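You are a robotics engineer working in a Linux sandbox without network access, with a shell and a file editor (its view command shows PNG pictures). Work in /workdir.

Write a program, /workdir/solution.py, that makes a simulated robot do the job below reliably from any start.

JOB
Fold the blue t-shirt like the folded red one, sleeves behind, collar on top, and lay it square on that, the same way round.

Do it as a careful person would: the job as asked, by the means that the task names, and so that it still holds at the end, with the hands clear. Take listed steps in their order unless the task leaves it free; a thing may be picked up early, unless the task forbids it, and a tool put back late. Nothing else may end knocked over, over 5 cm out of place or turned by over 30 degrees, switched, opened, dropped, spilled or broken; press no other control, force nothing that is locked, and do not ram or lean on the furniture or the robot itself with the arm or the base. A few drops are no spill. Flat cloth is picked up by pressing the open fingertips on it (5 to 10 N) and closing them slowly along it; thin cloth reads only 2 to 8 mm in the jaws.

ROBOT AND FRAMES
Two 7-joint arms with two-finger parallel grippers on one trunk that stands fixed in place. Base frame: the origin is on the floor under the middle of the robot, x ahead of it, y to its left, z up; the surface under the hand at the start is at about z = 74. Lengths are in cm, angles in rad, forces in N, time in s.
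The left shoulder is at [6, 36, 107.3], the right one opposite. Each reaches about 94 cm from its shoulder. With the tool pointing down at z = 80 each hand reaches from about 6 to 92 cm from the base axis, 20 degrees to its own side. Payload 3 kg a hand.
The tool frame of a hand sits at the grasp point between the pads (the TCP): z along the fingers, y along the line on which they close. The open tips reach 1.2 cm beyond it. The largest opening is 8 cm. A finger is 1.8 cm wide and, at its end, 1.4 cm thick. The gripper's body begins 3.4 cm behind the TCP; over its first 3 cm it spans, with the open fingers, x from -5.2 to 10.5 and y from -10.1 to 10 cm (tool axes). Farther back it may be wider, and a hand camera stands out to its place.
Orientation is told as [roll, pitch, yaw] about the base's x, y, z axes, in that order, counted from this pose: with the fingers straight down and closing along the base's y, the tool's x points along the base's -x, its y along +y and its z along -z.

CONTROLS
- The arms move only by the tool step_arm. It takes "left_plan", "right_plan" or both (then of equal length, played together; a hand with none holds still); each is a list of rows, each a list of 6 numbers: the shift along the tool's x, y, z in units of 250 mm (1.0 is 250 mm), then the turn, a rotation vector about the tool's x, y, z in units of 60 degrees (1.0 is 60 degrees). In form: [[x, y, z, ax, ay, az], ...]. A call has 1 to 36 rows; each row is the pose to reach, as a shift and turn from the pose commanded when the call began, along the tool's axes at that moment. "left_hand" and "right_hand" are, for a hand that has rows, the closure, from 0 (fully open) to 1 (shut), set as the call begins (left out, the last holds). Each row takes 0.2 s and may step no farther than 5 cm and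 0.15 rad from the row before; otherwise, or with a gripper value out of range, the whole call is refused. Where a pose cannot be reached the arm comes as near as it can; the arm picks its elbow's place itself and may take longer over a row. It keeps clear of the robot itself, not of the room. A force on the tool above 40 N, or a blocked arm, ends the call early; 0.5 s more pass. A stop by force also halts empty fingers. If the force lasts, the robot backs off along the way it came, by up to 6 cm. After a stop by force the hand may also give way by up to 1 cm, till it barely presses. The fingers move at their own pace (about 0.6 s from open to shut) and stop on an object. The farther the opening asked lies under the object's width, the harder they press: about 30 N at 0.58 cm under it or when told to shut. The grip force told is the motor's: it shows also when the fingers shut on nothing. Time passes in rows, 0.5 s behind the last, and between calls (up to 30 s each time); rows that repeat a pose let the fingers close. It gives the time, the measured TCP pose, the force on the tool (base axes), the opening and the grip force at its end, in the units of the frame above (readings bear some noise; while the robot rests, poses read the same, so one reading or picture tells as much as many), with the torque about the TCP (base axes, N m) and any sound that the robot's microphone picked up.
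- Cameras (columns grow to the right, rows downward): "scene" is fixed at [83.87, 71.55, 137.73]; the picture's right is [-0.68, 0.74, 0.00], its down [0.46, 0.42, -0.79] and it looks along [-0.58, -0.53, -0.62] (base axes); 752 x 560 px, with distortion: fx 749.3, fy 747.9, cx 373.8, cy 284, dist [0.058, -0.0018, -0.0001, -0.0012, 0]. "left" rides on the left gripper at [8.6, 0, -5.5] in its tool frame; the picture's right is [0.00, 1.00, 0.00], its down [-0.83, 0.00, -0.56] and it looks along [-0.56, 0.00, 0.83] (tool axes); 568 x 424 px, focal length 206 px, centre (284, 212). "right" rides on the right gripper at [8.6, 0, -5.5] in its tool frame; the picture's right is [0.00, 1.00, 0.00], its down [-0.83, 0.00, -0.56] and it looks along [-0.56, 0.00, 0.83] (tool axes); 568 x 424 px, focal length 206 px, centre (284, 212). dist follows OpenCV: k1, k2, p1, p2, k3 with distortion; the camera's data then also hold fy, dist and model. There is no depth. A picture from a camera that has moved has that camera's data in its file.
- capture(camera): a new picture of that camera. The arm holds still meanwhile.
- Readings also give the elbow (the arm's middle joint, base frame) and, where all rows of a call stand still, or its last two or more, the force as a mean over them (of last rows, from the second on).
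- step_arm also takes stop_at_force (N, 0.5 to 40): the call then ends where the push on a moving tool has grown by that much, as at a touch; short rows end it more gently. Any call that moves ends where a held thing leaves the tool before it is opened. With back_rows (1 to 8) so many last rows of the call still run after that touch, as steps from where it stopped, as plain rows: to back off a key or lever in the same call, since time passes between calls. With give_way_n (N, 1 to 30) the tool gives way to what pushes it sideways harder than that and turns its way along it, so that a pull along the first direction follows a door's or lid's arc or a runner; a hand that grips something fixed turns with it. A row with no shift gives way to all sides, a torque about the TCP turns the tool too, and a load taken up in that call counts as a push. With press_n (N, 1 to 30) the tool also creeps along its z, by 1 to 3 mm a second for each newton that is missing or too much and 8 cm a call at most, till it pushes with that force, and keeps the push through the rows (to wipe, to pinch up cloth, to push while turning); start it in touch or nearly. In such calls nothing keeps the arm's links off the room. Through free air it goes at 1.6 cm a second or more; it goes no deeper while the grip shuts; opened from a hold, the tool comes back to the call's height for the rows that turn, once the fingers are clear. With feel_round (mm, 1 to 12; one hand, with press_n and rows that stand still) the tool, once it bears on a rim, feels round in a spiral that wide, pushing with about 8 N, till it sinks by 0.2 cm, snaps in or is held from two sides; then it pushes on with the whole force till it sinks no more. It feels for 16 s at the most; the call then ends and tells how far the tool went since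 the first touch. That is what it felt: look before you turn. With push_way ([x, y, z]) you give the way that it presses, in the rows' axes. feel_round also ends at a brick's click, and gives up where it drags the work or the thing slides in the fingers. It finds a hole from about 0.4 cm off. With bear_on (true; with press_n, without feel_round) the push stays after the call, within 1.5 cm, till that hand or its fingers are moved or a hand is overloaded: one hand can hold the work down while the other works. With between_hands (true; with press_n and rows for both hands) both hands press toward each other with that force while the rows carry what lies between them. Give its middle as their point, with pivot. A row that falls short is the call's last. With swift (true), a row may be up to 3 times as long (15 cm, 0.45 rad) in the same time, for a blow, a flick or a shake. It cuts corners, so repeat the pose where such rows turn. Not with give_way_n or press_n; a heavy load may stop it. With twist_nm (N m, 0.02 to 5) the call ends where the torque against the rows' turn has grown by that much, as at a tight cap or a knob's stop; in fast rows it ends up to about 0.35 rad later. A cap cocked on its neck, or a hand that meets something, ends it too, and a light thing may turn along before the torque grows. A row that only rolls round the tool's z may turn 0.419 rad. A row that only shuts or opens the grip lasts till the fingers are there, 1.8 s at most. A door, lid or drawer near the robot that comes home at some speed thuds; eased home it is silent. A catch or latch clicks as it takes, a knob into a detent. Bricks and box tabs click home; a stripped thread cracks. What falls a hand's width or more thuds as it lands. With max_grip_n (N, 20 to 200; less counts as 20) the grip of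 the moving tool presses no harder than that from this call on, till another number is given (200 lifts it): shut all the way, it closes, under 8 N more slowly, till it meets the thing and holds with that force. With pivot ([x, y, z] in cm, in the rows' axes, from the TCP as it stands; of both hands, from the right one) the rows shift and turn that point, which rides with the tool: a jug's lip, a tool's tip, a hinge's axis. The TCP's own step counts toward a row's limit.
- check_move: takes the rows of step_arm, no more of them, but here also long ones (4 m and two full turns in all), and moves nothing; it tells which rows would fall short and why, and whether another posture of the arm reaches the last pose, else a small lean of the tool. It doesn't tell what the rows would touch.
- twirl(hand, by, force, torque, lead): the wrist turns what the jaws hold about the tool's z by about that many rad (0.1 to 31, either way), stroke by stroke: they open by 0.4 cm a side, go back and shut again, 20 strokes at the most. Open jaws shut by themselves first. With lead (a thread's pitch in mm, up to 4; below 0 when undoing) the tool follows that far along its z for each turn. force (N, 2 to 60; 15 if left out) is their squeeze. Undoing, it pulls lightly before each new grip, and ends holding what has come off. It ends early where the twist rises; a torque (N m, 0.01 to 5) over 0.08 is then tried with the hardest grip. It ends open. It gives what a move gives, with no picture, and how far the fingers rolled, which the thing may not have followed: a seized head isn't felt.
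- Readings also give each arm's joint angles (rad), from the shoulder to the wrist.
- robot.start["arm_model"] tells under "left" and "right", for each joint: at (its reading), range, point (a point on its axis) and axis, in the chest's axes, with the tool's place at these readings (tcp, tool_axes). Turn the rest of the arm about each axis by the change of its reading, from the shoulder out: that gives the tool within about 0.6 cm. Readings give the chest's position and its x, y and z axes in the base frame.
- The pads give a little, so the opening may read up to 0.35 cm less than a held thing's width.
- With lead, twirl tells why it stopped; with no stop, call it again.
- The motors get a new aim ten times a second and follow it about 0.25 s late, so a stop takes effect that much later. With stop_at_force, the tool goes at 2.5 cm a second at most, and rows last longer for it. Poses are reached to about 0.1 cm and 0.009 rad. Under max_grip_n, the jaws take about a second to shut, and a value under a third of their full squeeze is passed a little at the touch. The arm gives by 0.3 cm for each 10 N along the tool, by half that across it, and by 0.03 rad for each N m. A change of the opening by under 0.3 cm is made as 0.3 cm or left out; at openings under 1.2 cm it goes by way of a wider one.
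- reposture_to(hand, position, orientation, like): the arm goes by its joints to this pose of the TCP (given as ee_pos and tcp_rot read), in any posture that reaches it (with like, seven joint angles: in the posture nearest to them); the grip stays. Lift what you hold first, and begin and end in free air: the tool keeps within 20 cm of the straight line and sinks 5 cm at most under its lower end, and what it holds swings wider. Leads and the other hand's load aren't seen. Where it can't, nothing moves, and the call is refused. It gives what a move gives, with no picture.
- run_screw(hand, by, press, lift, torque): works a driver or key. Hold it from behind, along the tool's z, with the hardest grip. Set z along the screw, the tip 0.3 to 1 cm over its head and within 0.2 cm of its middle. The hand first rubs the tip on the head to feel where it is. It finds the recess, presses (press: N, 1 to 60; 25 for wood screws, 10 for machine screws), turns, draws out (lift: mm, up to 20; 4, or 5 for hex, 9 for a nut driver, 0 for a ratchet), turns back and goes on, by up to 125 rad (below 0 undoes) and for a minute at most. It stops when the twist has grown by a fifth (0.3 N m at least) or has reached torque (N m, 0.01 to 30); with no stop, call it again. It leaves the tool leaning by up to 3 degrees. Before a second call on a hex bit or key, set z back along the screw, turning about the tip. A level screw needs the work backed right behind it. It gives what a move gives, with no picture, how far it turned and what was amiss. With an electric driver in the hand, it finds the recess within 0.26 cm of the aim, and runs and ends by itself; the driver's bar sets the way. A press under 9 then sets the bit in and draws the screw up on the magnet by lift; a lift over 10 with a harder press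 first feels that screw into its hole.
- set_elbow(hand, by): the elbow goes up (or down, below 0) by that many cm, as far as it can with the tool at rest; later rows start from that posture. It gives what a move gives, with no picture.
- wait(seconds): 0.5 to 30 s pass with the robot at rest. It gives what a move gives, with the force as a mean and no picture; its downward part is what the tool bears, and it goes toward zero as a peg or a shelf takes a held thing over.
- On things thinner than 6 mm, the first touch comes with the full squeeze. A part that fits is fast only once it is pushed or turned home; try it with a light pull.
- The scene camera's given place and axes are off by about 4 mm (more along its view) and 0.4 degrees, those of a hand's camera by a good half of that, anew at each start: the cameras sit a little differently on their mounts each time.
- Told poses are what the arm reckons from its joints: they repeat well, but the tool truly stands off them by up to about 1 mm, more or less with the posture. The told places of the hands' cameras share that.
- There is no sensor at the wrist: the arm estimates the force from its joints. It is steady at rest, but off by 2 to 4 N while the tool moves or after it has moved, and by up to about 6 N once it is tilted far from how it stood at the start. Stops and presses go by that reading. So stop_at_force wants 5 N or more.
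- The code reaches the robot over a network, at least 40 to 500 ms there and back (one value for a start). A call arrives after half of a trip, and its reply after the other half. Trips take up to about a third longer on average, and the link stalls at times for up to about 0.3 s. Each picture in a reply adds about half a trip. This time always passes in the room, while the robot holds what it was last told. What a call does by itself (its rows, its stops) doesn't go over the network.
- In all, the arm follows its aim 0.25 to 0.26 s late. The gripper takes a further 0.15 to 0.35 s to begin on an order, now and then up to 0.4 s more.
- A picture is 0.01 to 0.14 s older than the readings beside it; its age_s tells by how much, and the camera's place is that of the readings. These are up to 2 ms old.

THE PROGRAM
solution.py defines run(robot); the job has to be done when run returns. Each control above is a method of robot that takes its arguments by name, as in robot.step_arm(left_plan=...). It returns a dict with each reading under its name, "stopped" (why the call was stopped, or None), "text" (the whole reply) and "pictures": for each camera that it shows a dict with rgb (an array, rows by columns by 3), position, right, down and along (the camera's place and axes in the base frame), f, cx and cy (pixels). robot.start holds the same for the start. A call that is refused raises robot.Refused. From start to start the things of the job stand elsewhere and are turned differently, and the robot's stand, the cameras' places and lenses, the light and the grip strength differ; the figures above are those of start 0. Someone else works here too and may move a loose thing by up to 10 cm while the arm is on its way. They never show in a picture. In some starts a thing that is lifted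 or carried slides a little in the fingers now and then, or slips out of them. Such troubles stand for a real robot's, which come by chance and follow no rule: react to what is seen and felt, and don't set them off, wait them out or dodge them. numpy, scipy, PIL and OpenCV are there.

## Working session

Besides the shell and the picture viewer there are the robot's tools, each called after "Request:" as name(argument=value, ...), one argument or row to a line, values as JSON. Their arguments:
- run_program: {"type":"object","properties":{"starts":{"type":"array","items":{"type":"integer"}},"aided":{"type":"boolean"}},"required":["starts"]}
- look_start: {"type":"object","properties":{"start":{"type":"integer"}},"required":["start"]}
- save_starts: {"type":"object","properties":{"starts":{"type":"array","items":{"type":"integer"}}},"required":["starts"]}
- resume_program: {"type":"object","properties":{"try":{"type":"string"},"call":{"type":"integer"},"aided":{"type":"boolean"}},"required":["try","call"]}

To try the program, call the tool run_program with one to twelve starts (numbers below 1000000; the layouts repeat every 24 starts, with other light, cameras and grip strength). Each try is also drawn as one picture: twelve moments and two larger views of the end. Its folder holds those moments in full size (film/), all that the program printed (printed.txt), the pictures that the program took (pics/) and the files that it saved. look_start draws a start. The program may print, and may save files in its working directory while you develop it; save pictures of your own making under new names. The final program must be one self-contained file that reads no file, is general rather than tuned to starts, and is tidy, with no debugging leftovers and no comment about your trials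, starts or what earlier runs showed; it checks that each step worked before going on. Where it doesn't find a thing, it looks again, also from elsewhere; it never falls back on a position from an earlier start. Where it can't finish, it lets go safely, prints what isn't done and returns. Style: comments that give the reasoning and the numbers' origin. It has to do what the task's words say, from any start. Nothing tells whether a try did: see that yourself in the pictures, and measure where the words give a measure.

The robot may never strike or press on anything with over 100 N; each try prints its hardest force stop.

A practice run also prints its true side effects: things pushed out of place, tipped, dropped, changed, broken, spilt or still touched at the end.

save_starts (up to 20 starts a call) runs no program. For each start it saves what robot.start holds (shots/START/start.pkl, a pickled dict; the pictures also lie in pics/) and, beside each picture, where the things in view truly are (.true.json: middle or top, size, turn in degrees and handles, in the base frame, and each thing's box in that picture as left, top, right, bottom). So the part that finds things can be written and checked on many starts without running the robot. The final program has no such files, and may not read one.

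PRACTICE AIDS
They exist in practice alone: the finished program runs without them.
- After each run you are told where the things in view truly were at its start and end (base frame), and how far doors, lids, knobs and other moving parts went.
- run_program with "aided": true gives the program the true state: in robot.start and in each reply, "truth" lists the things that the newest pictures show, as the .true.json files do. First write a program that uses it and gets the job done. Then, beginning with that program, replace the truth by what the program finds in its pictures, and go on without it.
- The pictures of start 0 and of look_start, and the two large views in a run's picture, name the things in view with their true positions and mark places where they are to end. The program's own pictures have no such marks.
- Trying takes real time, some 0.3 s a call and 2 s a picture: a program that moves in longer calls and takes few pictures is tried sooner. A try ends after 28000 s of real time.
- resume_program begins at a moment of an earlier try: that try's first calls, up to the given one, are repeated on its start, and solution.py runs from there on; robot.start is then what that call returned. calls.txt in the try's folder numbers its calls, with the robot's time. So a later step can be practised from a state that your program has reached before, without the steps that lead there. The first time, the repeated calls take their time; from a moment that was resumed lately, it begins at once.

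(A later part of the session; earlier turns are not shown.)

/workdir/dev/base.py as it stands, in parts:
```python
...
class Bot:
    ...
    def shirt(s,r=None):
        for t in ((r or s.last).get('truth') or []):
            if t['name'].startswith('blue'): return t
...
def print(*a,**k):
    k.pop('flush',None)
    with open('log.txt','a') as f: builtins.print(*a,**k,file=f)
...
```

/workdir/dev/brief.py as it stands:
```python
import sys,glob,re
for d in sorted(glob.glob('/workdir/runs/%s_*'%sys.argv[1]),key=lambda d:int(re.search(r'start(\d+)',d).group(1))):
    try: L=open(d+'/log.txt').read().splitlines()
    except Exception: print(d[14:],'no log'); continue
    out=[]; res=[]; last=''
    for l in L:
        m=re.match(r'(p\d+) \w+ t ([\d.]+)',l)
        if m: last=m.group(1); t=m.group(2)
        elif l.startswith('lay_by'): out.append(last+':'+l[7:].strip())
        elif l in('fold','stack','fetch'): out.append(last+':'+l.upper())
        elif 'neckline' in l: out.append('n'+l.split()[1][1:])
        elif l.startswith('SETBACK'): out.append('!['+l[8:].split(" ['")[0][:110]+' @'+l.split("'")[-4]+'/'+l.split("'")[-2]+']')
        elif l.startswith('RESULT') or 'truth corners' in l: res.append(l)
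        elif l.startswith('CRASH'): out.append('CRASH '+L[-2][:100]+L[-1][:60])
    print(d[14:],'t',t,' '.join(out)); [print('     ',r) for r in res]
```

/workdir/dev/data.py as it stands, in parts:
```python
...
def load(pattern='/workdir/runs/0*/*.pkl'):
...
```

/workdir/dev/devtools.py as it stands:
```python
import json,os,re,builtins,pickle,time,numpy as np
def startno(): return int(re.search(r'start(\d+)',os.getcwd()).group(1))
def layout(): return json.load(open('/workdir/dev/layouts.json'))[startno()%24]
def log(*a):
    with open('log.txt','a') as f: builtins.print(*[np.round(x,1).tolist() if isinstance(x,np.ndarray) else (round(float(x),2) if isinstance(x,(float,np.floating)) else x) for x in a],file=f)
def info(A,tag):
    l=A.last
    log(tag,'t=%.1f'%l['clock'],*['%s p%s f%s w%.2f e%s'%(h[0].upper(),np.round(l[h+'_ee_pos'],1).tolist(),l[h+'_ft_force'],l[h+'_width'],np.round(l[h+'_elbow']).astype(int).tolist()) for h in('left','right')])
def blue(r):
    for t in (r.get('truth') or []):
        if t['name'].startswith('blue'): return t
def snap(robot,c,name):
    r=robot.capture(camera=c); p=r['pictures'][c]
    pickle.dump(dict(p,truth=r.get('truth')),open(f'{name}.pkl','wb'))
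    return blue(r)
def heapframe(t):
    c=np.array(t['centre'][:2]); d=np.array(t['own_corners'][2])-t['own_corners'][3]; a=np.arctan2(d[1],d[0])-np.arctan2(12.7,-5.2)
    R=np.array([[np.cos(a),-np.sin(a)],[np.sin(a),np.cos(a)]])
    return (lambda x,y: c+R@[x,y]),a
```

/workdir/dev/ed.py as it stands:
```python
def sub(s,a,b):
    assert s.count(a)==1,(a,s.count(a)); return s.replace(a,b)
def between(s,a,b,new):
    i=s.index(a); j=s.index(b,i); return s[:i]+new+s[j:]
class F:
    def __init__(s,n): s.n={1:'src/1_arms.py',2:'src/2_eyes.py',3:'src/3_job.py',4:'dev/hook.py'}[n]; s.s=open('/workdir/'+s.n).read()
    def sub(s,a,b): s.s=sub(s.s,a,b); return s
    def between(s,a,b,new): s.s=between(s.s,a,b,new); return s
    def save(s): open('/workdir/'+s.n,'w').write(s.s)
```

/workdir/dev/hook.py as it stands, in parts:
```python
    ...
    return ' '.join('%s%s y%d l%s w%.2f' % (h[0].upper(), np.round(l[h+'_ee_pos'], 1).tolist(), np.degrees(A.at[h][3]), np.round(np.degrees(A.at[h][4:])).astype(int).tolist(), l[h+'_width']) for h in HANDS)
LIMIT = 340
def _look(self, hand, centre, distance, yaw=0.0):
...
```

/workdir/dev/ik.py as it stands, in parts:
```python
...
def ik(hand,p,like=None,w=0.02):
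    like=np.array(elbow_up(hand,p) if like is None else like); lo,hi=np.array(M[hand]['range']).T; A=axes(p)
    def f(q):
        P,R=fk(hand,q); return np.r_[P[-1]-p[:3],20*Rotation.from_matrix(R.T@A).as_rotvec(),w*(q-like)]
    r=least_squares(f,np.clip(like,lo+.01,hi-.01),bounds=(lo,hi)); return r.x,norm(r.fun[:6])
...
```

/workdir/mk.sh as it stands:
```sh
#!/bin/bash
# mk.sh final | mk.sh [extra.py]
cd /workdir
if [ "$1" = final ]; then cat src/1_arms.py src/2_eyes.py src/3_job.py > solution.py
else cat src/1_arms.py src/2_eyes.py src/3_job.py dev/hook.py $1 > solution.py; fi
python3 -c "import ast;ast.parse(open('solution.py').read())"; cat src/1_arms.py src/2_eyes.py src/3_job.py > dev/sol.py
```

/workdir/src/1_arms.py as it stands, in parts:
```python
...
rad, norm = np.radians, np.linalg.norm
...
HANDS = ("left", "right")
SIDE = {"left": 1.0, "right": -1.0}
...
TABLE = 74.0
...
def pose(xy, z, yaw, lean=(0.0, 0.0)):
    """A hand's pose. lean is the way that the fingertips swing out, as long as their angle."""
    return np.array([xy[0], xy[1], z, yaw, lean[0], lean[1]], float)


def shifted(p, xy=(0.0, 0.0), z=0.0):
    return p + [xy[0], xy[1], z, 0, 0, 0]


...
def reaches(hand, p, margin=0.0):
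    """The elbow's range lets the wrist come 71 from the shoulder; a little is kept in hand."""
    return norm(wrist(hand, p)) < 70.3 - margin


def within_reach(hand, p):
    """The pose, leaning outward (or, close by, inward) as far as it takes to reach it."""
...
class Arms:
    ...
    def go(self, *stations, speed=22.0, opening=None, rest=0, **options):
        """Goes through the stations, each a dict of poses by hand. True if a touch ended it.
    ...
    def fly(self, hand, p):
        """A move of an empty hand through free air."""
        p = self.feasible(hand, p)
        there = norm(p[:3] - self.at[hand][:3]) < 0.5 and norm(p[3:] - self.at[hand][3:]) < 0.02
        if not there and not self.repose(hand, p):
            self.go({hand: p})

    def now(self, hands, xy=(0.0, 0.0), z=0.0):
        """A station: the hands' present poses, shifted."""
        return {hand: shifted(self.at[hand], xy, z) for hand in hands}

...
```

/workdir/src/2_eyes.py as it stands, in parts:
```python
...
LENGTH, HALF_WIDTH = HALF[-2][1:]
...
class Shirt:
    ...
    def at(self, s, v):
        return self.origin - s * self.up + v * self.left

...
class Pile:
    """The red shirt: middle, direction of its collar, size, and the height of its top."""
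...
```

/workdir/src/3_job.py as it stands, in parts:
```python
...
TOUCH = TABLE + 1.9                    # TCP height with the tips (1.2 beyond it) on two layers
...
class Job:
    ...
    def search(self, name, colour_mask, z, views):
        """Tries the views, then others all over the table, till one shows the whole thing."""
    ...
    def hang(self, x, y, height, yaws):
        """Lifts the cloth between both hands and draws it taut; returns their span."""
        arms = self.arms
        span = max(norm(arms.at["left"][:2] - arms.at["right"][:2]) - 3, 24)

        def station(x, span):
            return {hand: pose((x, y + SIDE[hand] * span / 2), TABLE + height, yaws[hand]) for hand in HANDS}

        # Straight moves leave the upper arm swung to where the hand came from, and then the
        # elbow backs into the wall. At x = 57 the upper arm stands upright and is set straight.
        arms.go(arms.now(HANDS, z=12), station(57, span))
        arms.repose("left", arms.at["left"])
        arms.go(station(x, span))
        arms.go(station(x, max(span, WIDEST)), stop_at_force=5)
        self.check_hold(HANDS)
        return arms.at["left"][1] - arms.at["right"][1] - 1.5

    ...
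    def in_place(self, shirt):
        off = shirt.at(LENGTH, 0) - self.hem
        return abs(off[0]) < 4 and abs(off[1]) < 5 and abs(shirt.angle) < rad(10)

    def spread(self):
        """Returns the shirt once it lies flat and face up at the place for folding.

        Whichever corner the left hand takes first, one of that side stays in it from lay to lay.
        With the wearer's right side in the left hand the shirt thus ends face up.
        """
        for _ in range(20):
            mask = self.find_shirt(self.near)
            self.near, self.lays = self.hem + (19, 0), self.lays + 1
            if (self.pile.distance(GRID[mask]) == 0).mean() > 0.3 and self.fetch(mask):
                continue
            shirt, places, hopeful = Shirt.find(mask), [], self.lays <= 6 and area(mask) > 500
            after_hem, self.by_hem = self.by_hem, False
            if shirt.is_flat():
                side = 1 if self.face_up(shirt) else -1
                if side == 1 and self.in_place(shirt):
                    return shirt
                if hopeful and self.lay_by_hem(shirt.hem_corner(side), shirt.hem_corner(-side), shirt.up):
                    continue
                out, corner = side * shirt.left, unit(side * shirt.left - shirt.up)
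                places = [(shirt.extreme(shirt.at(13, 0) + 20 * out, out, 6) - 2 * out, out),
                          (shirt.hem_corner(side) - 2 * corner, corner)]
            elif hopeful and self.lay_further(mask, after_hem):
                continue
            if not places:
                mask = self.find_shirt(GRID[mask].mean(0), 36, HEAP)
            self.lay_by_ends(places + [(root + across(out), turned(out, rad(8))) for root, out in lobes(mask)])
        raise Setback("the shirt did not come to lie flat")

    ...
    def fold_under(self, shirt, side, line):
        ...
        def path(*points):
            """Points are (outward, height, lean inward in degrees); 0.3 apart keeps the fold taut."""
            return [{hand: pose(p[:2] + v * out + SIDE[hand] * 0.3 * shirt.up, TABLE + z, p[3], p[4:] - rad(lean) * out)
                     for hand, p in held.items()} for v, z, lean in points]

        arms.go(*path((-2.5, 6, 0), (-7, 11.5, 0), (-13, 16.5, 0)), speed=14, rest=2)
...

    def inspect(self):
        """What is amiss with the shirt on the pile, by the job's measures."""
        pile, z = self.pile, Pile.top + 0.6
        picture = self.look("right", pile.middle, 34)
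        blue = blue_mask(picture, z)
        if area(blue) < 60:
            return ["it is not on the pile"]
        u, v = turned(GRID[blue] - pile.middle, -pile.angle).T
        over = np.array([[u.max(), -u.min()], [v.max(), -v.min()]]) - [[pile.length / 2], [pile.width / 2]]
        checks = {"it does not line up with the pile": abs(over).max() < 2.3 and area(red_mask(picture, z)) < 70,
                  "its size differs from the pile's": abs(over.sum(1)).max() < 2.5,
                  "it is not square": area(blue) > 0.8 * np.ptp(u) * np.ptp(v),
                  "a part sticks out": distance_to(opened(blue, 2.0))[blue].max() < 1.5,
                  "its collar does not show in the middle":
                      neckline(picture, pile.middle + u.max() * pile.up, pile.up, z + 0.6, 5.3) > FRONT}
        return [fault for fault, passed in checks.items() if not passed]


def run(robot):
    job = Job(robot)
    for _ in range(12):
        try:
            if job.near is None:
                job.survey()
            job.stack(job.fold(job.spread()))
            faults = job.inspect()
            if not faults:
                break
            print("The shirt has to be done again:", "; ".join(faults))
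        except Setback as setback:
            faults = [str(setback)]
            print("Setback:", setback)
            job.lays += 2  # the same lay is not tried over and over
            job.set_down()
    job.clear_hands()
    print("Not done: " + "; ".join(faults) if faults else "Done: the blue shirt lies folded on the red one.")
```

```bash
cd /workdir && cat > /tmp/t.py <<'E'
import sys,json; sys.path.insert(0,'/workdir/dev')
from ik import *
L=json.load(open('dev/layouts.json'))
print([(i,round(l['edge']),round(l['wall'])) for i,l in enumerate(L)])
for x,y in ((83.7,9),(85,7),(86,5),(87,3),(82,2),(84,0)):
    out=[]
    for v,z,lean in ((0,1.9,0),(0.5,3.2,14),(2.5,3.2,14),(4.5,4,14),(5.5,10,5)):
        p=pose((x,y-1.7-v),TABLE+z,0,(rad(17),rad(lean))); q=within_reach('left',p)
        out.append((np.degrees(q[4:]).round().tolist(),bool(reaches('left',q)),round(float(ik('left',q)[1]),1)))
    print(x,y,out)
E
python3 /tmp/t.py; grep -h -B3 "^fold" runs/05[035]*/log.txt | grep fit | awk '{print $2,$3,$4}' | tr '\n' ';'; echo;  grep -h survey runs/05[035]*/log.txt | sed 's/.*hem//' | tr '\n' ';'
```

```text
[(0, 30, 84), (1, 30, 64), (2, 30, 64), (3, 40, 54), (4, 40, 54), (5, 40, 59), (6, 30, 54), (7, 40, 54), (8, 45, 69), (9, 40, 54), (10, 35, 59), (11, 40, 54), (12, 40, 54), (13, 35, 54), (14, 40, 54), (15, 35, 59), (16, 35, 59), (17, 30, 54), (18, 40, 54), (19, 30, 54), (20, 40, 54), (21, 35, 59), (22, 35, 54), (23, 45, 59)]
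83.7 9 [([17.0, 0.0], True, 0.0), ([23.0, 12.0], True, 0.0), ([25.0, 11.0], True, 0.0), ([28.0, 9.0], True, 0.0), ([22.0, 3.0], True, 0.0)]
85 7 [([24.0, -3.0], True, 0.0), ([31.0, 8.0], True, 0.0), ([35.0, 7.0], True, 0.0), ([38.0, 5.0], True, 0.0), ([30.0, -1.0], True, 0.0)]
86 5 [([34.0, -7.0], True, 0.0), ([40.0, 4.0], True, 0.0), ([47.0, 1.0], True, 0.0), ([54.0, -3.0], False, 0.0), ([40.0, -6.0], True, 0.0)]
87 3 [([45.0, -12.0], False, 0.0), ([54.0, -2.0], False, 0.0), ([54.0, -3.0], False, 0.0), ([55.0, -4.0], False, 0.2), ([52.0, -12.0], False, 0.0)]
82 2 [([22.0, -2.0], True, 0.0), ([29.0, 8.0], True, 0.0), ([32.0, 6.0], True, 0.0), ([36.0, 4.0], True, 0.0), ([28.0, -1.0], True, 0.0)]
84 0 [([36.0, -9.0], True, 0.0), ([42.0, 2.0], True, 0.0), ([53.0, -5.0], False, 0.0), ([54.0, -6.0], False, 0.0), ([43.0, -10.0], True, 0.0)]
[75.9, 27.1] 0.13;[86.4, 14.5] -3.16;[85.6, 12.1] -6.2;[87.1, 15.2] -2.41;[86.0, 15.3] -0.62;[80.9, 19.8] -3.49;[89.2, 17.1] 0.92;[76.4, 27.4] 0.4;[76.3, 27.0] -0.89;[87.3, 16.4] 0.75;[86.7, 15.1] -1.2;[85.2, 11.9] -5.91;[87.1, 16.6] -0.33;[87.1, 15.5] -0.36;[86.4, 14.7] -2.01;[86.8, 15.7] -2.37;[86.9, 14.7] -2.76;[86.4, 14.4] -0.48;[86.3, 16.5] -1.86;[85.8, 20.3] 2.14;[90.0, 16.9] -0.98;[86.5, 15.2] -0.14;[86.5, 14.7] -2.49;[87.0, 14.6] -3.0;[86.9, 16.1] 0.12;[86.7, 16.0] -2.57;[90.5, 15.8] -0.78;[86.9, 16.0] 1.42;[86.6, 15.8] -3.02;[86.9, 14.8] -1.6;[87.0, 15.8] -0.18;[86.6, 14.9] -3.39;[86.9, 17.0] 1.29;[86.5, 15.8] -1.12;
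 [34.0, 27.5]; [44.5, 17.0]; [44.5, 16.2]; [44.5, 16.5]; [44.5, 17.0]; [39.7, 21.8]; [43.1, 18.4]; [47.5, 17.0]; [34.0, 27.5]; [44.5, 16.2]; [44.5, 16.2]; [44.5, 16.8]; [44.5, 17.0]; [44.5, 16.5]; [44.5, 17.0]; [44.5, 16.5]; [44.5, 16.5]; [44.5, 16.2]; [44.5, 16.0]; [44.5, 16.8]; [43.1, 18.4]; [47.5, 17.0]; [44.5, 16.0]; [44.5, 16.5]; [44.5, 16.5]; [44.5, 16.2]; [44.5, 17.0]; [47.8, 17.0]; [44.5, 17.0]; [44.5, 16.5]; [44.5, 17.0]; [44.5, 17.0]; [44.5, 16.2]; [44.5, 16.5]; [44.5, 16.5]; [44.5, 15.8];
```

```bash
cd /workdir && cat > /tmp/t.py <<'E'
import glob,re,numpy as np
for f in sorted(glob.glob('runs/05[035]*/log.txt')):
    L=open(f).read().splitlines()
    r=[l for l in L if l.startswith('RESULT')]
    if not r: continue
    i=max(k for k,l in enumerate(L) if l.startswith('   tips'))
    m=re.match(r'   L (\[.*?\]) R (\[.*?\])',L[i-1]); a,b=np.array(eval(m.group(1))),np.array(eval(m.group(2))); w=a+b
    g=re.search(r'u (\S+) (\S+) v (\S+) (\S+) w (\[.*?\]) fill (\S+)',r[0]).groups()
    print(f[5:17].ljust(13),'strip s8,s20,s36',w[[1,4,8]].round(1),'tips',L[i][8:].ljust(27),'| w',g[4],'ext %.1f len %.1f'%(float(g[3])-float(g[2]),float(g[1])-float(g[0])),'off %.1f %.1f'%((float(g[0])+float(g[1]))/2,(float(g[2])+float(g[3]))/2),g[5])
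E
python3 /tmp/t.py; grep -l "^fetch" runs/*/log.txt
```

```text
050_start0/l  strip s8,s20,s36 [16.3 16.7 16.3] tips [[0.1, 5.0], [-0.1, -5.0]]  | w [17.2, 18.7, 19.1] ext 19.2 len 24.1 off -1.2 -0.4 0.9
050_start1/l  strip s8,s20,s36 [16.  15.8 16.6] tips [[0.1, 4.0], [-0.1, -6.1]]  | w [17.3, 19.0, 0.0] ext 19.7 len 17.6 off -6.5 1.5 0.78
050_start11/  strip s8,s20,s36 [15.6 15.9 16.8] tips [[0.1, 4.9], [-0.1, -5.4]]  | w [17.3, 19.0, 19.8] ext 19.8 len 23.9 off -0.7 -0.2 0.87
050_start12/  strip s8,s20,s36 [16.5 15.8 16.5] tips [[-0.1, 4.8], [0.1, -5.3]]  | w [17.5, 19.3, 19.5] ext 19.9 len 24.8 off -1.2 -0.6 0.85
050_start18/  strip s8,s20,s36 [16.2 16.8 15.8] tips [[-0.4, 3.9], [0.4, -6.1]]  | w [16.9, 17.7, 15.1] ext 19.5 len 23.8 off -3.1 0.4 0.79
050_start2/l  strip s8,s20,s36 [15.6 16.1 16.8] tips [[0.0, 5.4], [-0.0, -5.1]]  | w [17.0, 18.7, 18.7] ext 19.4 len 23.1 off -0.5 -0.2 0.89
050_start23/  strip s8,s20,s36 [16.5 16.  16.6] tips [[-0.0, 3.6], [0.0, -6.3]]  | w [16.7, 18.6, 18.5] ext 18.9 len 23.6 off -0.9 0.3 0.88
050_start24/  strip s8,s20,s36 [16.  16.2 17.8] tips [[0.4, 5.2], [-0.4, -5.0]]  | w [16.8, 17.6, 17.7] ext 17.8 len 23.0 off -1.0 0.2 0.91
050_start3/l  strip s8,s20,s36 [16.  16.3 16.2] tips [[0.1, 6.1], [-0.1, -4.4]]  | w [17.4, 19.1, 19.5] ext 19.7 len 24.4 off -2.5 0.1 0.88
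050_start42/  strip s8,s20,s36 [16.9 16.2 16.6] tips [[0.1, 4.8], [-0.1, -5.3]]  | w [17.3, 19.4, 16.7] ext 19.9 len 22.6 off -3.8 -0.2 0.84
053_start25/  strip s8,s20,s36 [16.9 16.6 16.4] tips [[0.1, 4.7], [-0.1, -5.1]]  | w [17.7, 18.7, 18.7] ext 19.2 len 23.0 off 0.1 0.3 0.91
053_start27/  strip s8,s20,s36 [15.7 16.3 16.5] tips [[-0.0, 4.1], [0.0, -4.9]]  | w [17.5, 19.1, 19.8] ext 20.2 len 23.4 off 0.2 -0.4 0.89
053_start29/  strip s8,s20,s36 [16.5 16.5 17.5] tips [[0.0, 4.6], [0.0, -6.4]]   | w [17.8, 17.9, 18.5] ext 18.7 len 23.0 off 0.0 0.2 0.92
053_start31/  strip s8,s20,s36 [17.3 16.7 16.5] tips [[0.1, 4.6], [-0.1, -5.8]]  | w [18.3, 19.8, 21.1] ext 21.2 len 23.4 off -0.3 -0.4 0.87
053_start33/  strip s8,s20,s36 [15.2 15.7 16.2] tips [[0.2, 5.6], [-0.2, -5.3]]  | w [16.4, 17.0, 17.4] ext 17.4 len 22.8 off -0.5 0.1 0.92
053_start35/  strip s8,s20,s36 [16.  16.1 16. ] tips [[0.1, 4.6], [-0.1, -5.4]]  | w [17.2, 18.4, 19.3] ext 19.6 len 22.8 off -0.2 -1.0 0.89
053_start36/  strip s8,s20,s36 [16.5 16.  16.5] tips [[0.1, 4.5], [-0.1, -5.6]]  | w [17.6, 18.5, 19.3] ext 19.4 len 23.9 off 0.0 -0.5 0.9
053_start44/  strip s8,s20,s36 [15.3 16.3 16.8] tips [[0.1, 4.3], [-0.1, -4.7]]  | w [16.8, 16.8, 17.2] ext 17.4 len 23.2 off 0.2 -0.1 0.92
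053_start45/  strip s8,s20,s36 [15.8 15.1 16.4] tips [[-0.0, 4.4], [0.0, -6.0]]  | w [15.8, 16.8, 17.6] ext 17.6 len 22.8 off 0.4 0.2 0.9
053_start47/  strip s8,s20,s36 [16.3 16.  16. ] tips [[-0.0, 5.1], [0.0, -5.8]]  | w [16.8, 17.5, 18.3] ext 18.5 len 22.9 off 0.0 0.4 0.9
053_start66/  strip s8,s20,s36 [15.6 15.5 16.2] tips [[0.2, 5.6], [-0.2, -4.7]]  | w [16.1, 17.9, 18.0] ext 19.0 len 24.8 off -0.7 -0.8 0.83
053_start90/  strip s8,s20,s36 [16.2 16.8 17.3] tips [[0.1, 3.4], [-0.1, -5.3]]  | w [17.2, 17.9, 18.4] ext 18.4 len 23.6 off -1.3 -0.1 0.9
055_start114  strip s8,s20,s36 [17.1 16.8 16.3] tips [[0.4, 4.9], [-0.4, -5.1]]  | w [17.4, 17.5, 17.5] ext 18.0 len 23.7 off -0.7 0.1 0.9
055_start28/  strip s8,s20,s36 [17.5 17.5 18. ] tips [[-0.0, 4.6], [0.0, -5.1]]  | w [18.2, 19.2, 19.2] ext 19.4 len 23.7 off -0.6 0.6 0.91
055_start30/  strip s8,s20,s36 [17.8 17.3 17.6] tips [[0.3, 4.8], [-0.3, -6.0]]  | w [17.5, 19.0, 19.8] ext 20.0 len 22.8 off 0.1 0.0 0.88
055_start34/  strip s8,s20,s36 [17.3 16.8 17.3] tips [[0.0, 4.2], [-0.0, -5.2]]  | w [17.4, 18.6, 19.6] ext 19.9 len 23.4 off 0.2 1.0 0.88
055_start37/  strip s8,s20,s36 [17.  16.6 17.6] tips [[0.1, 4.8], [-0.1, -5.2]]  | w [17.1, 18.4, 19.1] ext 19.1 len 23.7 off -0.1 0.3 0.9
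055_start39/  strip s8,s20,s36 [17.2 16.5 17.2] tips [[-0.0, 4.5], [0.0, -4.6]]  | w [16.9, 17.7, 18.3] ext 18.5 len 22.2 off 0.3 0.3 0.89
055_start40/  strip s8,s20,s36 [17.5 17.3 17. ] tips [[-0.1, 4.0], [0.1, -5.8]]  | w [18.5, 20.0, 20.0] ext 20.2 len 23.2 off 0.1 0.6 0.92
055_start43/  strip s8,s20,s36 [18.3 18.3 19.1] tips [[0.2, 3.8], [-0.2, -5.8]]  | w [19.3, 20.6, 21.1] ext 21.1 len 25.0 off -0.1 0.5 0.91
055_start46/  strip s8,s20,s36 [17.2 17.  17.5] tips [[0.0, 5.0], [-0.0, -4.9]]  | w [17.5, 19.1, 20.1] ext 20.4 len 24.6 off 0.0 -1.1 0.86
055_start68/  strip s8,s20,s36 [16.5 17.  17.7] tips [[-0.0, 4.7], [0.0, -4.6]]  | w [17.9, 18.6, 19.6] ext 20.1 len 23.3 off 0.4 -0.7 0.89
runs/040_start5/log.txt
runs/041_start19/log.txt
runs/041_start2/log.txt
runs/041_start7/log.txt
runs/048_start12/log.txt
runs/048_start18/log.txt
runs/048_start21/log.txt
runs/048_start3/log.txt
```

```bash
cd /workdir && python3 - <<'E'
import sys; sys.path.insert(0,'dev')
from ed import *
f=F(3)
f.sub('''        # Straight moves leave the upper arm swung to where the hand came from, and then the
        # elbow backs into the wall. At x = 57 the upper arm stands upright and is set straight.
        arms.go(arms.now(HANDS, z=12), station(57, span))
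''','''        # The hands part as they rise, since one may begin under the other's forearm.
        middle = station(57, span)
        arms.go({hand: shifted(p, 0.35 * (middle[hand] - p), 12) for hand, p in arms.now(HANDS).items()}, middle)
        # Straight moves leave the upper arm swung to where the hand came from, and then the
        # elbow backs into the wall. At x = 57 the upper arm stands upright and is set straight.
''')
f.sub('''        off = shirt.at(LENGTH, 0) - self.hem
        return abs(off[0]) < 4 and abs(off[1]) < 5 and abs(shirt.angle) < rad(10)
''','''        """Near enough to the place for folding, with the far shoulder in the left hand's reach."""
        off = shirt.at(LENGTH, 0) - self.hem
        return (abs(off[0]) < 4 and abs(off[1]) < 5 and abs(shirt.angle) < rad(10)
                and reaches("left", pose(shirt.at(7, -13), TOUCH + 2, 0, (rad(40), 0))))
''')
f.sub('''            return [{hand: pose(p[:2] + v * out + SIDE[hand] * 0.3 * shirt.up, TABLE + z, p[3], p[4:] - rad(lean) * out)
                     for hand, p in held.items()} for v, z, lean in points]
''','''            return [{hand: within_reach(hand, pose(p[:2] + v * out + SIDE[hand] * 0.3 * shirt.up, TABLE + z,
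                                                   p[3], p[4:] - rad(lean) * out))
                     for hand, p in held.items()} for v, z, lean in points]
''')
f.sub("for _ in range(20):","for _ in range(12):")
f.sub('''    def inspect(self):
        """What is amiss with the shirt on the pile, by the job's measures."""
        pile, z = self.pile, Pile.top + 0.6
''','''    def pat(self):
        """Presses down the hump that the sleeves make, with the open fingertips and 10 N."""
        arms, pile = self.arms, self.pile

        def over(along, height):
            return within_reach("right", pose(pile.middle + along * pile.up, pile.top + height, pile.angle))

        arms.fly("right", over(-6, 14))
        for along in (-6, -1, 4):
            arms.go({"right": over(along, 8)}, {"right": over(along, 4.5)}, opening=7, speed=12)
            arms.go(arms.now(["right"]), rest=7, press_n=10)
            arms.go({"right": over(along, 8)}, speed=12)

    def inspect(self):
        """What is amiss with the shirt on the pile, by the job's measures less 0.2 for the camera's error."""
        pile, z = self.pile, Pile.top + 1.0
''')
f.sub("abs(over.sum(1)).max() < 2.5","abs(over.sum(1)).max() < 2.3")
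f.sub("pile.up, z + 0.6, 5.3)","pile.up, z + 0.2, 5.3)")
f.sub('''            faults = job.inspect()
            if not faults:
                break
''','''            faults = job.inspect()
            if not faults:
                job.pat()
                faults = job.inspect()
            if not faults:
                break
''')
f.save()
F(4).sub("LIMIT = 340","LIMIT = 520").save()
E
cat > dev/x16.py <<'E'
_pat = Job.pat
def _pat2(self):
    global LIMIT
    LIMIT = 1e9
    _pat(self); self.inspect()
    arms, pile = self.arms, self.pile
    def P(u, v, z): return within_reach('right', pose(pile.middle + u * pile.up + v * pile.left, pile.top + z, pile.angle))
    for spots, w in (([(u, 0) for u in (-7, -3.5, 0, 3.5)], 2.5), ([(u, v) for u in (-8.5, -4, 1) for v in (-3, 3)], 7.5)):
        arms.fly('right', P(-6, 0, 14))
        for u, v in spots:
            arms.go({'right': P(u, v, 8)}, {'right': P(u, v, 4.5)}, opening=w, speed=12)
            arms.go(arms.now(['right']), rest=7, press_n=10)
            arms.go({'right': P(u, v, 8)}, speed=12)
        if w < 3: self.inspect()
Job.pat = _pat2
# force one redo from the pile on odd starts
_in2 = Job.inspect
_first = [True]
def _in3(self):
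    r = _in2(self)
    if _first[0] and startno() in (56, 71, 138) and self.arms.last['clock'] < 300:
        _first[0] = False; return ['forced']
    return r
Job.inspect = _in3
E
grep -n "def startno" -A5 dev/devtools.py; ./mk.sh dev/x16.py
```

```text
2:def startno(): return int(re.search(r'start(\d+)',os.getcwd()).group(1))
3-def layout(): return json.load(open('/workdir/dev/layouts.json'))[startno()%24]
4-def log(*a):
5-    with open('log.txt','a') as f: builtins.print(*[np.round(x,1).tolist() if isinstance(x,np.ndarray) else (round(float(x),2) if isinstance(x,(float,np.floating)) else x) for x in a],file=f)
6-def info(A,tag):
7-    l=A.last
```

Request:
run_program(
  starts=[56,71,138,65,48,49,50,51,53,55,57,62],
  aided=true,
)

```text
start 56: the program ran to its end; ended at 522 s after 210 calls; force stops 0; side effects: wash tee is still touched; picture: runs/056_start56/film.png
truly, at the start (base frame, cm): blue t-shirt middle [68.9, 18.2, 76.8], its own corners (two of the hem, then the upper outer ends) [[65.6, 14.3, 74.2], [66.2, 20.4, 74.2], [62.0, 21.5, 75.0], [72.0, 12.1, 74.1]], the middle of its top edge [74.2, 21.6, 75.5], 20% lying open; folded red t-shirt middle [63.1, -24.1, 77.1], turned -75.0 degrees; folded cream t-shirt middle [64.1, -22.9, 75.0], turned -77.0 degrees
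truly, at the end (base frame, cm): blue t-shirt middle [53.9, 11.0, 77.0], its own corners (two of the hem, then the upper outer ends) [[55.8, 4.1, 75.2], [64.5, 5.3, 74.2], [71.9, -0.8, 74.7], [39.4, 19.3, 83.2]], the middle of its top edge [56.5, 14.6, 75.6], 30% lying open; folded red t-shirt middle [63.1, -24.2, 77.1], turned -75.0 degrees; folded cream t-shirt middle [64.1, -22.9, 75.0], turned -77.0 degrees; small power bank middle [53.8, -63.0, 75.1], turned -85.0 degrees
The shirt has to be done again: forced

start 71: the program ran to its end; ended at 455 s after 202 calls; force stops 0; side effects: wash tee on the floor; picture: runs/056_start71/film.png
truly, at the start (base frame, cm): blue t-shirt middle [72.4, 11.4, 76.8], its own corners (two of the hem, then the upper outer ends) [[67.6, 9.7, 74.2], [71.1, 14.7, 74.2], [67.9, 17.7, 75.0], [72.0, 4.6, 74.1]], the middle of its top edge [78.6, 11.7, 75.5], 20% lying open; folded red t-shirt middle [78.7, -26.4, 77.1], turned -87.0 degrees; folded cream t-shirt middle [79.8, -25.8, 75.0], turned -89.0 degrees
truly, at the end (base frame, cm): blue t-shirt middle [37.3, 19.4, 1.5], its own corners (two of the hem, then the upper outer ends) [[23.8, 38.2, 0.8], [23.4, 27.4, 2.2], [39.5, -2.3, 1.3], [35.3, 30.0, 3.0]], the middle of its top edge [47.5, 8.7, 2.5], 36% lying open
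Setback: an arm fell short
Setback: the blue shirt was not found
Setback: the blue shirt was not found
Setback: the blue shirt was not found
Setback: the blue shirt was not found
Setback: the blue shirt was not found
Setback: the blue shirt was not found
Setback: the blue shirt was not found
Setback: the blue shirt was not found
Setback: the blue shirt was not found
Setback: the blue shirt was not found
Setback: the blue shirt was not found
Not done: the blue shirt was not found

start 138: the program ran to its end; ended at 605 s after 278 calls; force stops 0; side effects: none; picture: runs/056_start138/film.png
truly, at the start (base frame, cm): blue t-shirt middle [68.0, 3.1, 76.8], its own corners (two of the hem, then the upper outer ends) [[63.2, 1.2, 74.2], [66.6, 6.4, 74.2], [63.4, 9.3, 75.0], [67.8, -3.7, 74.1]], the middle of its top edge [74.2, 3.7, 75.5], 20% lying open; folded red t-shirt middle [71.6, -36.1, 77.1], turned -103.0 degrees; folded cream t-shirt middle [72.6, -36.1, 75.0], turned -106.0 degrees
truly, at the end (base frame, cm): blue t-shirt middle [70.9, -34.9, 79.3], its own corners (two of the hem, then the upper outer ends) [[79.6, -34.5, 79.0], [77.1, -41.6, 78.6], [75.5, -33.8, 79.6], [74.5, -40.4, 79.6]], the middle of its top edge [83.0, -36.7, 78.2], 29% lying open; folded red t-shirt middle [71.6, -36.1, 77.1], turned -103.0 degrees; folded cream t-shirt middle [72.6, -36.1, 75.0], turned -106.0 degrees
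The shirt has to be done again: forced
Done: the blue shirt lies folded on the red one.

start 65: the program ran to its end; ended at 305 s after 143 calls; force stops 0; side effects: none; picture: runs/056_start65/film.png
truly, at the start (base frame, cm): blue t-shirt middle [56.9, -2.7, 76.8], its own corners (two of the hem, then the upper outer ends) [[53.5, -6.6, 74.2], [54.2, -0.5, 74.2], [50.0, 0.6, 75.0], [59.9, -9.0, 74.1]], the middle of its top edge [62.2, 0.5, 75.5], 20% lying open; folded red t-shirt middle [57.1, -27.9, 77.1], turned -90.0 degrees; folded cream t-shirt middle [58.1, -27.6, 75.0], turned -93.0 degrees
truly, at the end (base frame, cm): blue t-shirt middle [56.6, -27.8, 79.4], its own corners (two of the hem, then the upper outer ends) [[65.4, -24.1, 78.9], [65.6, -30.7, 79.1], [61.2, -25.8, 79.5], [60.2, -31.3, 79.5]], the middle of its top edge [67.5, -27.0, 78.3], 27% lying open; folded red t-shirt middle [57.1, -27.9, 77.1], turned -90.0 degrees; folded cream t-shirt middle [58.1, -27.6, 75.0], turned -93.0 degrees
Done: the blue shirt lies folded on the red one.

start 48: the program ran to its end; ended at 347 s after 148 calls; force stops 0; side effects: none; picture: runs/056_start48/film.png
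truly, at the start (base frame, cm): blue t-shirt middle [57.7, 33.6, 76.8], its own corners (two of the hem, then the upper outer ends) [[53.1, 31.4, 74.2], [56.1, 36.7, 74.2], [52.7, 39.4, 75.0], [57.9, 26.7, 74.1]], the middle of its top edge [63.9, 34.5, 75.5], 20% lying open; folded red t-shirt middle [63.0, -2.3, 77.1], turned -63.0 degrees; folded cream t-shirt middle [63.7, -1.9, 75.0], turned -65.0 degrees
truly, at the end (base frame, cm): blue t-shirt middle [62.3, -3.3, 79.4], its own corners (two of the hem, then the upper outer ends) [[68.4, 5.7, 79.2], [69.0, -1.0, 79.1], [65.6, 0.7, 79.0], [66.0, -1.4, 79.9]], the middle of its top edge [73.0, 0.9, 78.3], 29% lying open; small power bank middle [38.8, -48.0, 75.1], turned -85.0 degrees; ink cartridge box middle [52.8, -47.0, 76.4], turned -6.0 degrees; travel mouse middle [46.8, -58.5, 75.6], turned -98.0 degrees; webcam box middle [59.8, -57.5, 76.5], turned -84.0 degrees
Setback: an arm fell short
Done: the blue shirt lies folded on the red one.

start 49: the program ran to its end; ended at 327 s after 143 calls; force stops 0; side effects: none; picture: runs/056_start49/film.png
truly, at the start (base frame, cm): blue t-shirt middle [60.5, 14.6, 76.8], its own corners (two of the hem, then the upper outer ends) [[57.2, 10.6, 74.2], [57.8, 16.8, 74.2], [53.6, 17.8, 75.0], [63.6, 8.4, 74.1]], the middle of its top edge [65.8, 17.9, 75.5], 20% lying open; folded red t-shirt middle [63.4, -27.6, 77.1], turned -103.0 degrees; folded cream t-shirt middle [64.3, -27.7, 75.0], turned -105.0 degrees
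truly, at the end (base frame, cm): blue t-shirt middle [62.3, -27.5, 79.3], its own corners (two of the hem, then the upper outer ends) [[72.0, -26.1, 78.7], [68.5, -31.6, 79.8], [68.2, -29.4, 79.5], [65.4, -31.3, 79.7]], the middle of its top edge [73.1, -29.6, 78.3], 28% lying open; folded red t-shirt middle [63.4, -27.6, 77.1], turned -103.0 degrees; folded cream t-shirt middle [64.3, -27.7, 75.0], turned -105.0 degrees; ink cartridge box middle [52.8, -67.0, 76.4], turned -6.0 degrees; small power bank middle [38.8, -68.0, 75.1], turned -85.0 degrees
Done: the blue shirt lies folded on the red one.

start 50: the program ran to its end; ended at 387 s after 172 calls; force stops 0; side effects: none; picture: runs/056_start50/film.png
truly, at the start (base frame, cm): blue t-shirt middle [61.5, 13.4, 76.8], its own corners (two of the hem, then the upper outer ends) [[56.7, 11.5, 74.2], [60.1, 16.7, 74.2], [56.8, 19.5, 75.0], [61.3, 6.6, 74.1]], the middle of its top edge [67.7, 14.0, 75.5], 20% lying open; folded red t-shirt middle [65.1, -17.5, 77.1], turned -119.0 degrees; folded cream t-shirt middle [66.0, -17.2, 75.0], turned -122.0 degrees
truly, at the end (base frame, cm): blue t-shirt middle [64.5, -17.5, 79.4], its own corners (two of the hem, then the upper outer ends) [[74.3, -17.8, 78.3], [69.1, -23.3, 78.9], [68.7, -18.4, 79.0], [68.8, -22.6, 80.1]], the middle of its top edge [74.6, -23.5, 78.4], 29% lying open; folded red t-shirt middle [65.1, -17.5, 77.1], turned -119.0 degrees; folded cream t-shirt middle [66.0, -17.2, 75.0], turned -122.0 degrees; ink cartridge box middle [52.8, -67.0, 76.4], turned -6.0 degrees; small power bank middle [38.8, -68.0, 75.1], turned -85.0 degrees
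Done: the blue shirt lies folded on the red one.

start 51: the program ran to its end; ended at 481 s after 195 calls; force stops 0; side effects: none; picture: runs/056_start51/film.png
truly, at the start (base frame, cm): blue t-shirt middle [63.0, 0.8, 76.8], its own corners (two of the hem, then the upper outer ends) [[60.0, -3.5, 74.2], [60.0, 2.7, 74.2], [55.8, 3.4, 75.0], [66.5, -5.1, 74.1]], the middle of its top edge [67.9, 4.5, 75.5], 21% lying open; folded red t-shirt middle [58.6, -35.3, 77.1], turned -109.0 degrees; folded cream t-shirt middle [59.5, -35.1, 75.0], turned -112.0 degrees
truly, at the end (base frame, cm): blue t-shirt middle [58.1, -35.3, 79.2], its own corners (two of the hem, then the upper outer ends) [[68.8, -32.0, 78.8], [64.5, -43.7, 78.6], [62.6, -35.3, 79.4], [63.1, -36.8, 80.0]], the middle of its top edge [68.8, -38.8, 78.3], 30% lying open; folded red t-shirt middle [58.6, -35.3, 77.1], turned -109.0 degrees; folded cream t-shirt middle [59.5, -35.1, 75.0], turned -112.0 degrees
Done: the blue shirt lies folded on the red one.

start 53: the program ran to its end; ended at 309 s after 143 calls; force stops 0; side effects: none; picture: runs/056_start53/film.png
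truly, at the start (base frame, cm): blue t-shirt middle [69.5, 9.6, 76.8], its own corners (two of the hem, then the upper outer ends) [[65.8, 6.0, 74.2], [67.0, 12.0, 74.2], [62.9, 13.5, 75.0], [72.0, 3.2, 74.1]], the middle of its top edge [75.0, 12.5, 75.5], 20% lying open; folded red t-shirt middle [73.7, -31.2, 77.1], turned -88.0 degrees; folded cream t-shirt middle [74.8, -30.7, 75.0], turned -90.0 degrees
truly, at the end (base frame, cm): blue t-shirt middle [72.8, -31.1, 79.3], its own corners (two of the hem, then the upper outer ends) [[81.4, -24.9, 78.6], [79.7, -36.2, 79.2], [77.7, -29.9, 78.8], [76.8, -28.9, 79.7]], the middle of its top edge [85.0, -30.4, 78.5], 30% lying open; folded red t-shirt middle [73.7, -31.2, 77.1], turned -88.0 degrees
Done: the blue shirt lies folded on the red one.

start 55: the program ran to its end; ended at 300 s after 143 calls; force stops 0; side effects: none; picture: runs/056_start55/film.png
truly, at the start (base frame, cm): blue t-shirt middle [66.7, -0.3, 76.8], its own corners (two of the hem, then the upper outer ends) [[62.9, -3.8, 74.2], [64.2, 2.2, 74.2], [60.2, 3.7, 75.0], [69.0, -6.8, 74.1]], the middle of its top edge [72.3, 2.4, 75.5], 20% lying open; folded red t-shirt middle [65.9, -38.1, 77.1], turned -88.0 degrees; folded cream t-shirt middle [66.9, -37.6, 75.0], turned -91.0 degrees
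truly, at the end (base frame, cm): blue t-shirt middle [65.1, -38.2, 79.3], its own corners (two of the hem, then the upper outer ends) [[73.7, -31.2, 79.2], [73.1, -40.4, 78.6], [71.6, -36.5, 79.1], [70.3, -39.9, 80.1]], the middle of its top edge [76.7, -37.2, 78.3], 29% lying open; folded red t-shirt middle [65.9, -38.1, 77.1], turned -88.0 degrees; folded cream t-shirt middle [66.9, -37.6, 75.0], turned -91.0 degrees
Done: the blue shirt lies folded on the red one.

start 57: the program ran to its end; ended at 526 s after 226 calls; force stops 0; side effects: none; picture: runs/056_start57/film.png
truly, at the start (base frame, cm): blue t-shirt middle [65.0, 3.7, 76.8], its own corners (two of the hem, then the upper outer ends) [[60.1, 2.1, 74.2], [63.8, 7.0, 74.2], [60.8, 10.1, 75.0], [64.3, -3.2, 74.1]], the middle of its top edge [71.2, 3.7, 75.5], 20% lying open; folded red t-shirt middle [68.3, -34.3, 77.1], turned -64.0 degrees; folded cream t-shirt middle [69.0, -33.8, 75.0], turned -66.0 degrees
truly, at the end (base frame, cm): blue t-shirt middle [65.7, 15.7, 74.9], its own corners (two of the hem, then the upper outer ends) [[42.8, 20.9, 74.2], [43.8, 13.9, 74.4], [75.8, 20.3, 74.1], [76.8, 13.6, 74.5]], the middle of its top edge [85.3, 14.1, 74.2], 49% lying open; folded red t-shirt middle [68.3, -34.3, 77.1], turned -64.0 degrees; folded cream t-shirt middle [69.0, -33.8, 75.0], turned -66.0 degrees

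start 62: the program ran to its end; ended at 298 s after 143 calls; force stops 0; side effects: none; picture: runs/056_start62/film.png
truly, at the start (base frame, cm): blue t-shirt middle [63.8, 2.0, 76.8], its own corners (two of the hem, then the upper outer ends) [[59.2, -0.3, 74.2], [62.2, 5.1, 74.2], [58.7, 7.7, 75.0], [64.1, -4.9, 74.1]], the middle of its top edge [70.0, 3.0, 75.5], 20% lying open; folded red t-shirt middle [74.1, -27.8, 77.1], turned -82.0 degrees; folded cream t-shirt middle [75.3, -26.8, 75.0], turned -85.0 degrees
truly, at the end (base frame, cm): blue t-shirt middle [73.8, -28.2, 79.3], its own corners (two of the hem, then the upper outer ends) [[81.2, -21.0, 78.8], [80.0, -29.9, 78.6], [78.3, -25.7, 78.2], [80.3, -29.0, 79.5]], the middle of its top edge [86.2, -27.0, 77.9], 30% lying open; folded red t-shirt middle [74.1, -27.8, 77.1], turned -82.0 degrees
Done: the blue shirt lies folded on the red one.
```

```bash
cd /workdir; python3 dev/brief.py 056 | cut -c1-330 | sed 's/truth corners.*top/top/' | tr '\n' '~' | sed 's/~        top/ top/g' | tr '~' '\n'
```

```text
056_start48 t 336.9 p4:ends p6:hem ![an arm fell short @let_go/go] n.071 p8:FOLD p10:STACK n.097 n.105 n.114 n.110
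      RESULT [] u -11.19 11.51 v -10.01 9.22 w [17.7, 18.6, 19.2] fill 0.91 red 0.0 top 82.4
      RESULT [] u -11.08 11.62 v -10.12 9.45 w [17.7, 18.7, 19.5] fill 0.91 red 0.0 top 81.8
      RESULT [] u -11.3 11.62 v -10.01 9.45 w [17.7, 18.8, 19.5] fill 0.9 red 0.0 top 81.5
      RESULT [] u -11.41 11.51 v -9.89 9.45 w [17.9, 18.9, 19.3] fill 0.92 red 0.0 top 81.4
056_start49 t 316.7 p4:ends p6:hem n.078 p8:FOLD p10:STACK n.104 n.099 n.115 n.103
      RESULT [] u -11.87 10.83 v -9.49 9.24 w [17.3, 18.1, 18.5] fill 0.9 red 0.0 top 82.2
      RESULT [] u -11.82 11.27 v -9.49 9.39 w [17.1, 18.4, 18.7] fill 0.89 red 0.0 top 81.4
      RESULT [] u -11.87 11.27 v -9.49 9.49 w [17.4, 18.4, 18.7] fill 0.89 red 0.0 top 81.2
      RESULT [] u -11.92 10.97 v -9.49 9.59 w [17.6, 18.4, 18.8] fill 0.9 red 0.0 top 81.1
056_start50 t 377.6 p4:ends p6:corners p7:corners p8:hem n.062 p10:FOLD p12:STACK n.107 n.113 n.124 n.110
      RESULT [] u -11.3 11.8 v -9.81 9.67 w [18.1, 19.2, 19.3] fill 0.91 red 0.0 top 82.1
      RESULT [] u -11.18 11.8 v -9.93 9.72 w [18.3, 19.3, 19.5] fill 0.91 red 0.0 top 81.4
      RESULT [] u -11.23 11.7 v -9.93 9.79 w [18.4, 19.5, 19.4] fill 0.91 red 0.0 top 81.3
      RESULT [] u -11.48 11.57 v -10.03 9.86 w [18.4, 19.4, 19.5] fill 0.9 red 0.0 top 81.3
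056_start51 t 471.0 p4:ends p7:ends p9:corners p10:corners p11:hem n.070 p13:FOLD p15:STACK n.095 n.119 n.127 n.115
      RESULT [] u -11.43 11.66 v -10.71 10.32 w [19.0, 20.2, 21.0] fill 0.91 red 0.0 top 81.7
      RESULT [] u -11.51 11.66 v -10.79 10.16 w [18.9, 20.3, 20.8] fill 0.91 red 0.0 top 81.6
      RESULT [] u -11.51 11.81 v -10.63 10.16 w [18.8, 20.2, 20.7] fill 0.91 red 0.0 top 81.6
      RESULT [] u -11.59 11.58 v -10.55 10.4 w [19.2, 20.3, 20.9] fill 0.9 red 0.0 top 81.4
056_start53 t 299.0 p4:ends p6:hem n.073 p8:FOLD p10:STACK n.109 n.112 n.107 n.108
      RESULT [] u -11.81 11.91 v -9.51 9.78 w [18.3, 18.9, 19.3] fill 0.93 red 0.0 top 82.4
      RESULT [] u -11.83 12.15 v -9.76 9.66 w [18.1, 19.0, 19.4] fill 0.92 red 0.0 top 81.9
      RESULT [] u -11.83 12.15 v -9.77 9.81 w [18.5, 19.1, 19.6] fill 0.92 red 0.0 top 81.6
      RESULT [] u -12.03 12.15 v -9.85 9.84 w [18.6, 19.1, 19.6] fill 0.92 red 0.0 top 81.5
056_start55 t 290.8 p4:ends p6:hem n.063 p8:FOLD p10:STACK n.097 n.119 n.107 n.120
      RESULT [] u -11.69 11.3 v -9.99 9.77 w [17.4, 19.1, 19.6] fill 0.9 red 0.0 top 81.7
      RESULT [] u -11.7 11.55 v -10.19 9.64 w [17.6, 19.0, 19.6] fill 0.9 red 0.0 top 81.2
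      RESULT [] u -11.8 11.55 v -10.19 9.8 w [17.8, 19.1, 19.9] fill 0.9 red 0.0 top 81.3
      RESULT [] u -11.86 11.55 v -10.21 9.82 w [17.9, 19.1, 19.9] fill 0.89 red 0.0 top 80.9
056_start56 t 499.9 p4:ends p6:corners p7:corners p8:hem n.052 p10:FOLD p13:STACK n.094 p16:FETCH p19:ends p21:corners p22:corners p23:hem n.021 p25:hem p25:ends CRASH RuntimeError: time limit
      RESULT [] u -12.22 11.79 v -9.35 10.27 w [18.0, 19.3, 19.4] fill 0.91 red 0.0 top 82.4
056_start57 t 526.0 p4:ends p6:corners p7:corners p8:corners p9:corners p10:corners p11:corners p13:ends p15:hem n.023 p17:hem p17:ends p19:hem n.082 p21:FOLD p23:STACK CRASH RuntimeError: time limit
056_start62 t 288.3 p4:ends p6:hem n.064 p8:FOLD p10:STACK n.083 n.079 n.094 n.101
      RESULT [] u -11.65 12.5 v -9.96 9.97 w [17.3, 18.9, 19.9] fill 0.89 red 0.0 top 82.0
      RESULT [] u -11.54 12.54 v -9.99 10.01 w [17.5, 19.1, 19.9] fill 0.89 red 0.0 top 81.6
      RESULT [] u -11.65 12.54 v -10.01 10.09 w [17.7, 19.2, 19.9] fill 0.89 red 0.0 top 81.5
      RESULT [] u -11.73 12.62 v -9.88 10.09 w [18.1, 19.1, 19.9] fill 0.89 red 0.0 top 81.1
056_start65 t 296.6 p4:ends p6:hem n.105 p8:FOLD p10:STACK n.091 n.109 n.120 n.122
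      RESULT [] u -11.27 11.23 v -9.5 9.75 w [16.5, 18.2, 19.2] fill 0.89 red 0.0 top 82.0
      RESULT [] u -11.27 11.48 v -9.5 9.75 w [16.5, 18.2, 19.2] fill 0.89 red 0.0 top 81.4
      RESULT [] u -11.27 11.48 v -9.25 9.75 w [16.8, 18.2, 19.0] fill 0.9 red 0.0 top 81.4
      RESULT [] u -11.52 11.23 v -9.5 9.75 w [17.0, 18.5, 19.2] fill 0.9 red 0.0 top 81.2
056_start71 t 437.6 p4:ends ![an arm fell short @hang/go] ![the blue shirt was not found @find_shirt/search] ![the blue shirt was not found @find_shirt/search] ![the blue shirt was not found @find_shirt/search] ![the blue shirt was not found @find_shirt/search] ![the blue shirt was not found @find_shirt/search] ![the blue shirt 
056_start138 t 595.9 p4:ends p6:hem n.070 p8:FOLD p10:STACK n.102 p13:FETCH p16:ends p18:hem n.022 p20:hem p20:ends p22:hem n.063 p24:FOLD p26:STACK n.104 n.108 n.108 n.117
      RESULT [] u -11.79 11.96 v -9.3 10.24 w [17.6, 18.3, 19.3] fill 0.88 red 0.0 top 81.9
      RESULT [] u -11.65 11.72 v -8.63 9.95 w [17.6, 18.3, 18.4] fill 0.92 red 0.0 top 82.0
      RESULT [] u -11.54 11.72 v -8.58 10.39 w [17.7, 18.6, 18.9] fill 0.91 red 0.0 top 81.9
      RESULT [] u -11.61 11.72 v -8.58 10.39 w [17.7, 18.6, 18.9] fill 0.91 red 0.0 top 82.0
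      RESULT [] u -11.78 11.78 v -8.7 10.38 w [17.9, 18.6, 19.0] fill 0.91 red 0.0 top 81.1
```

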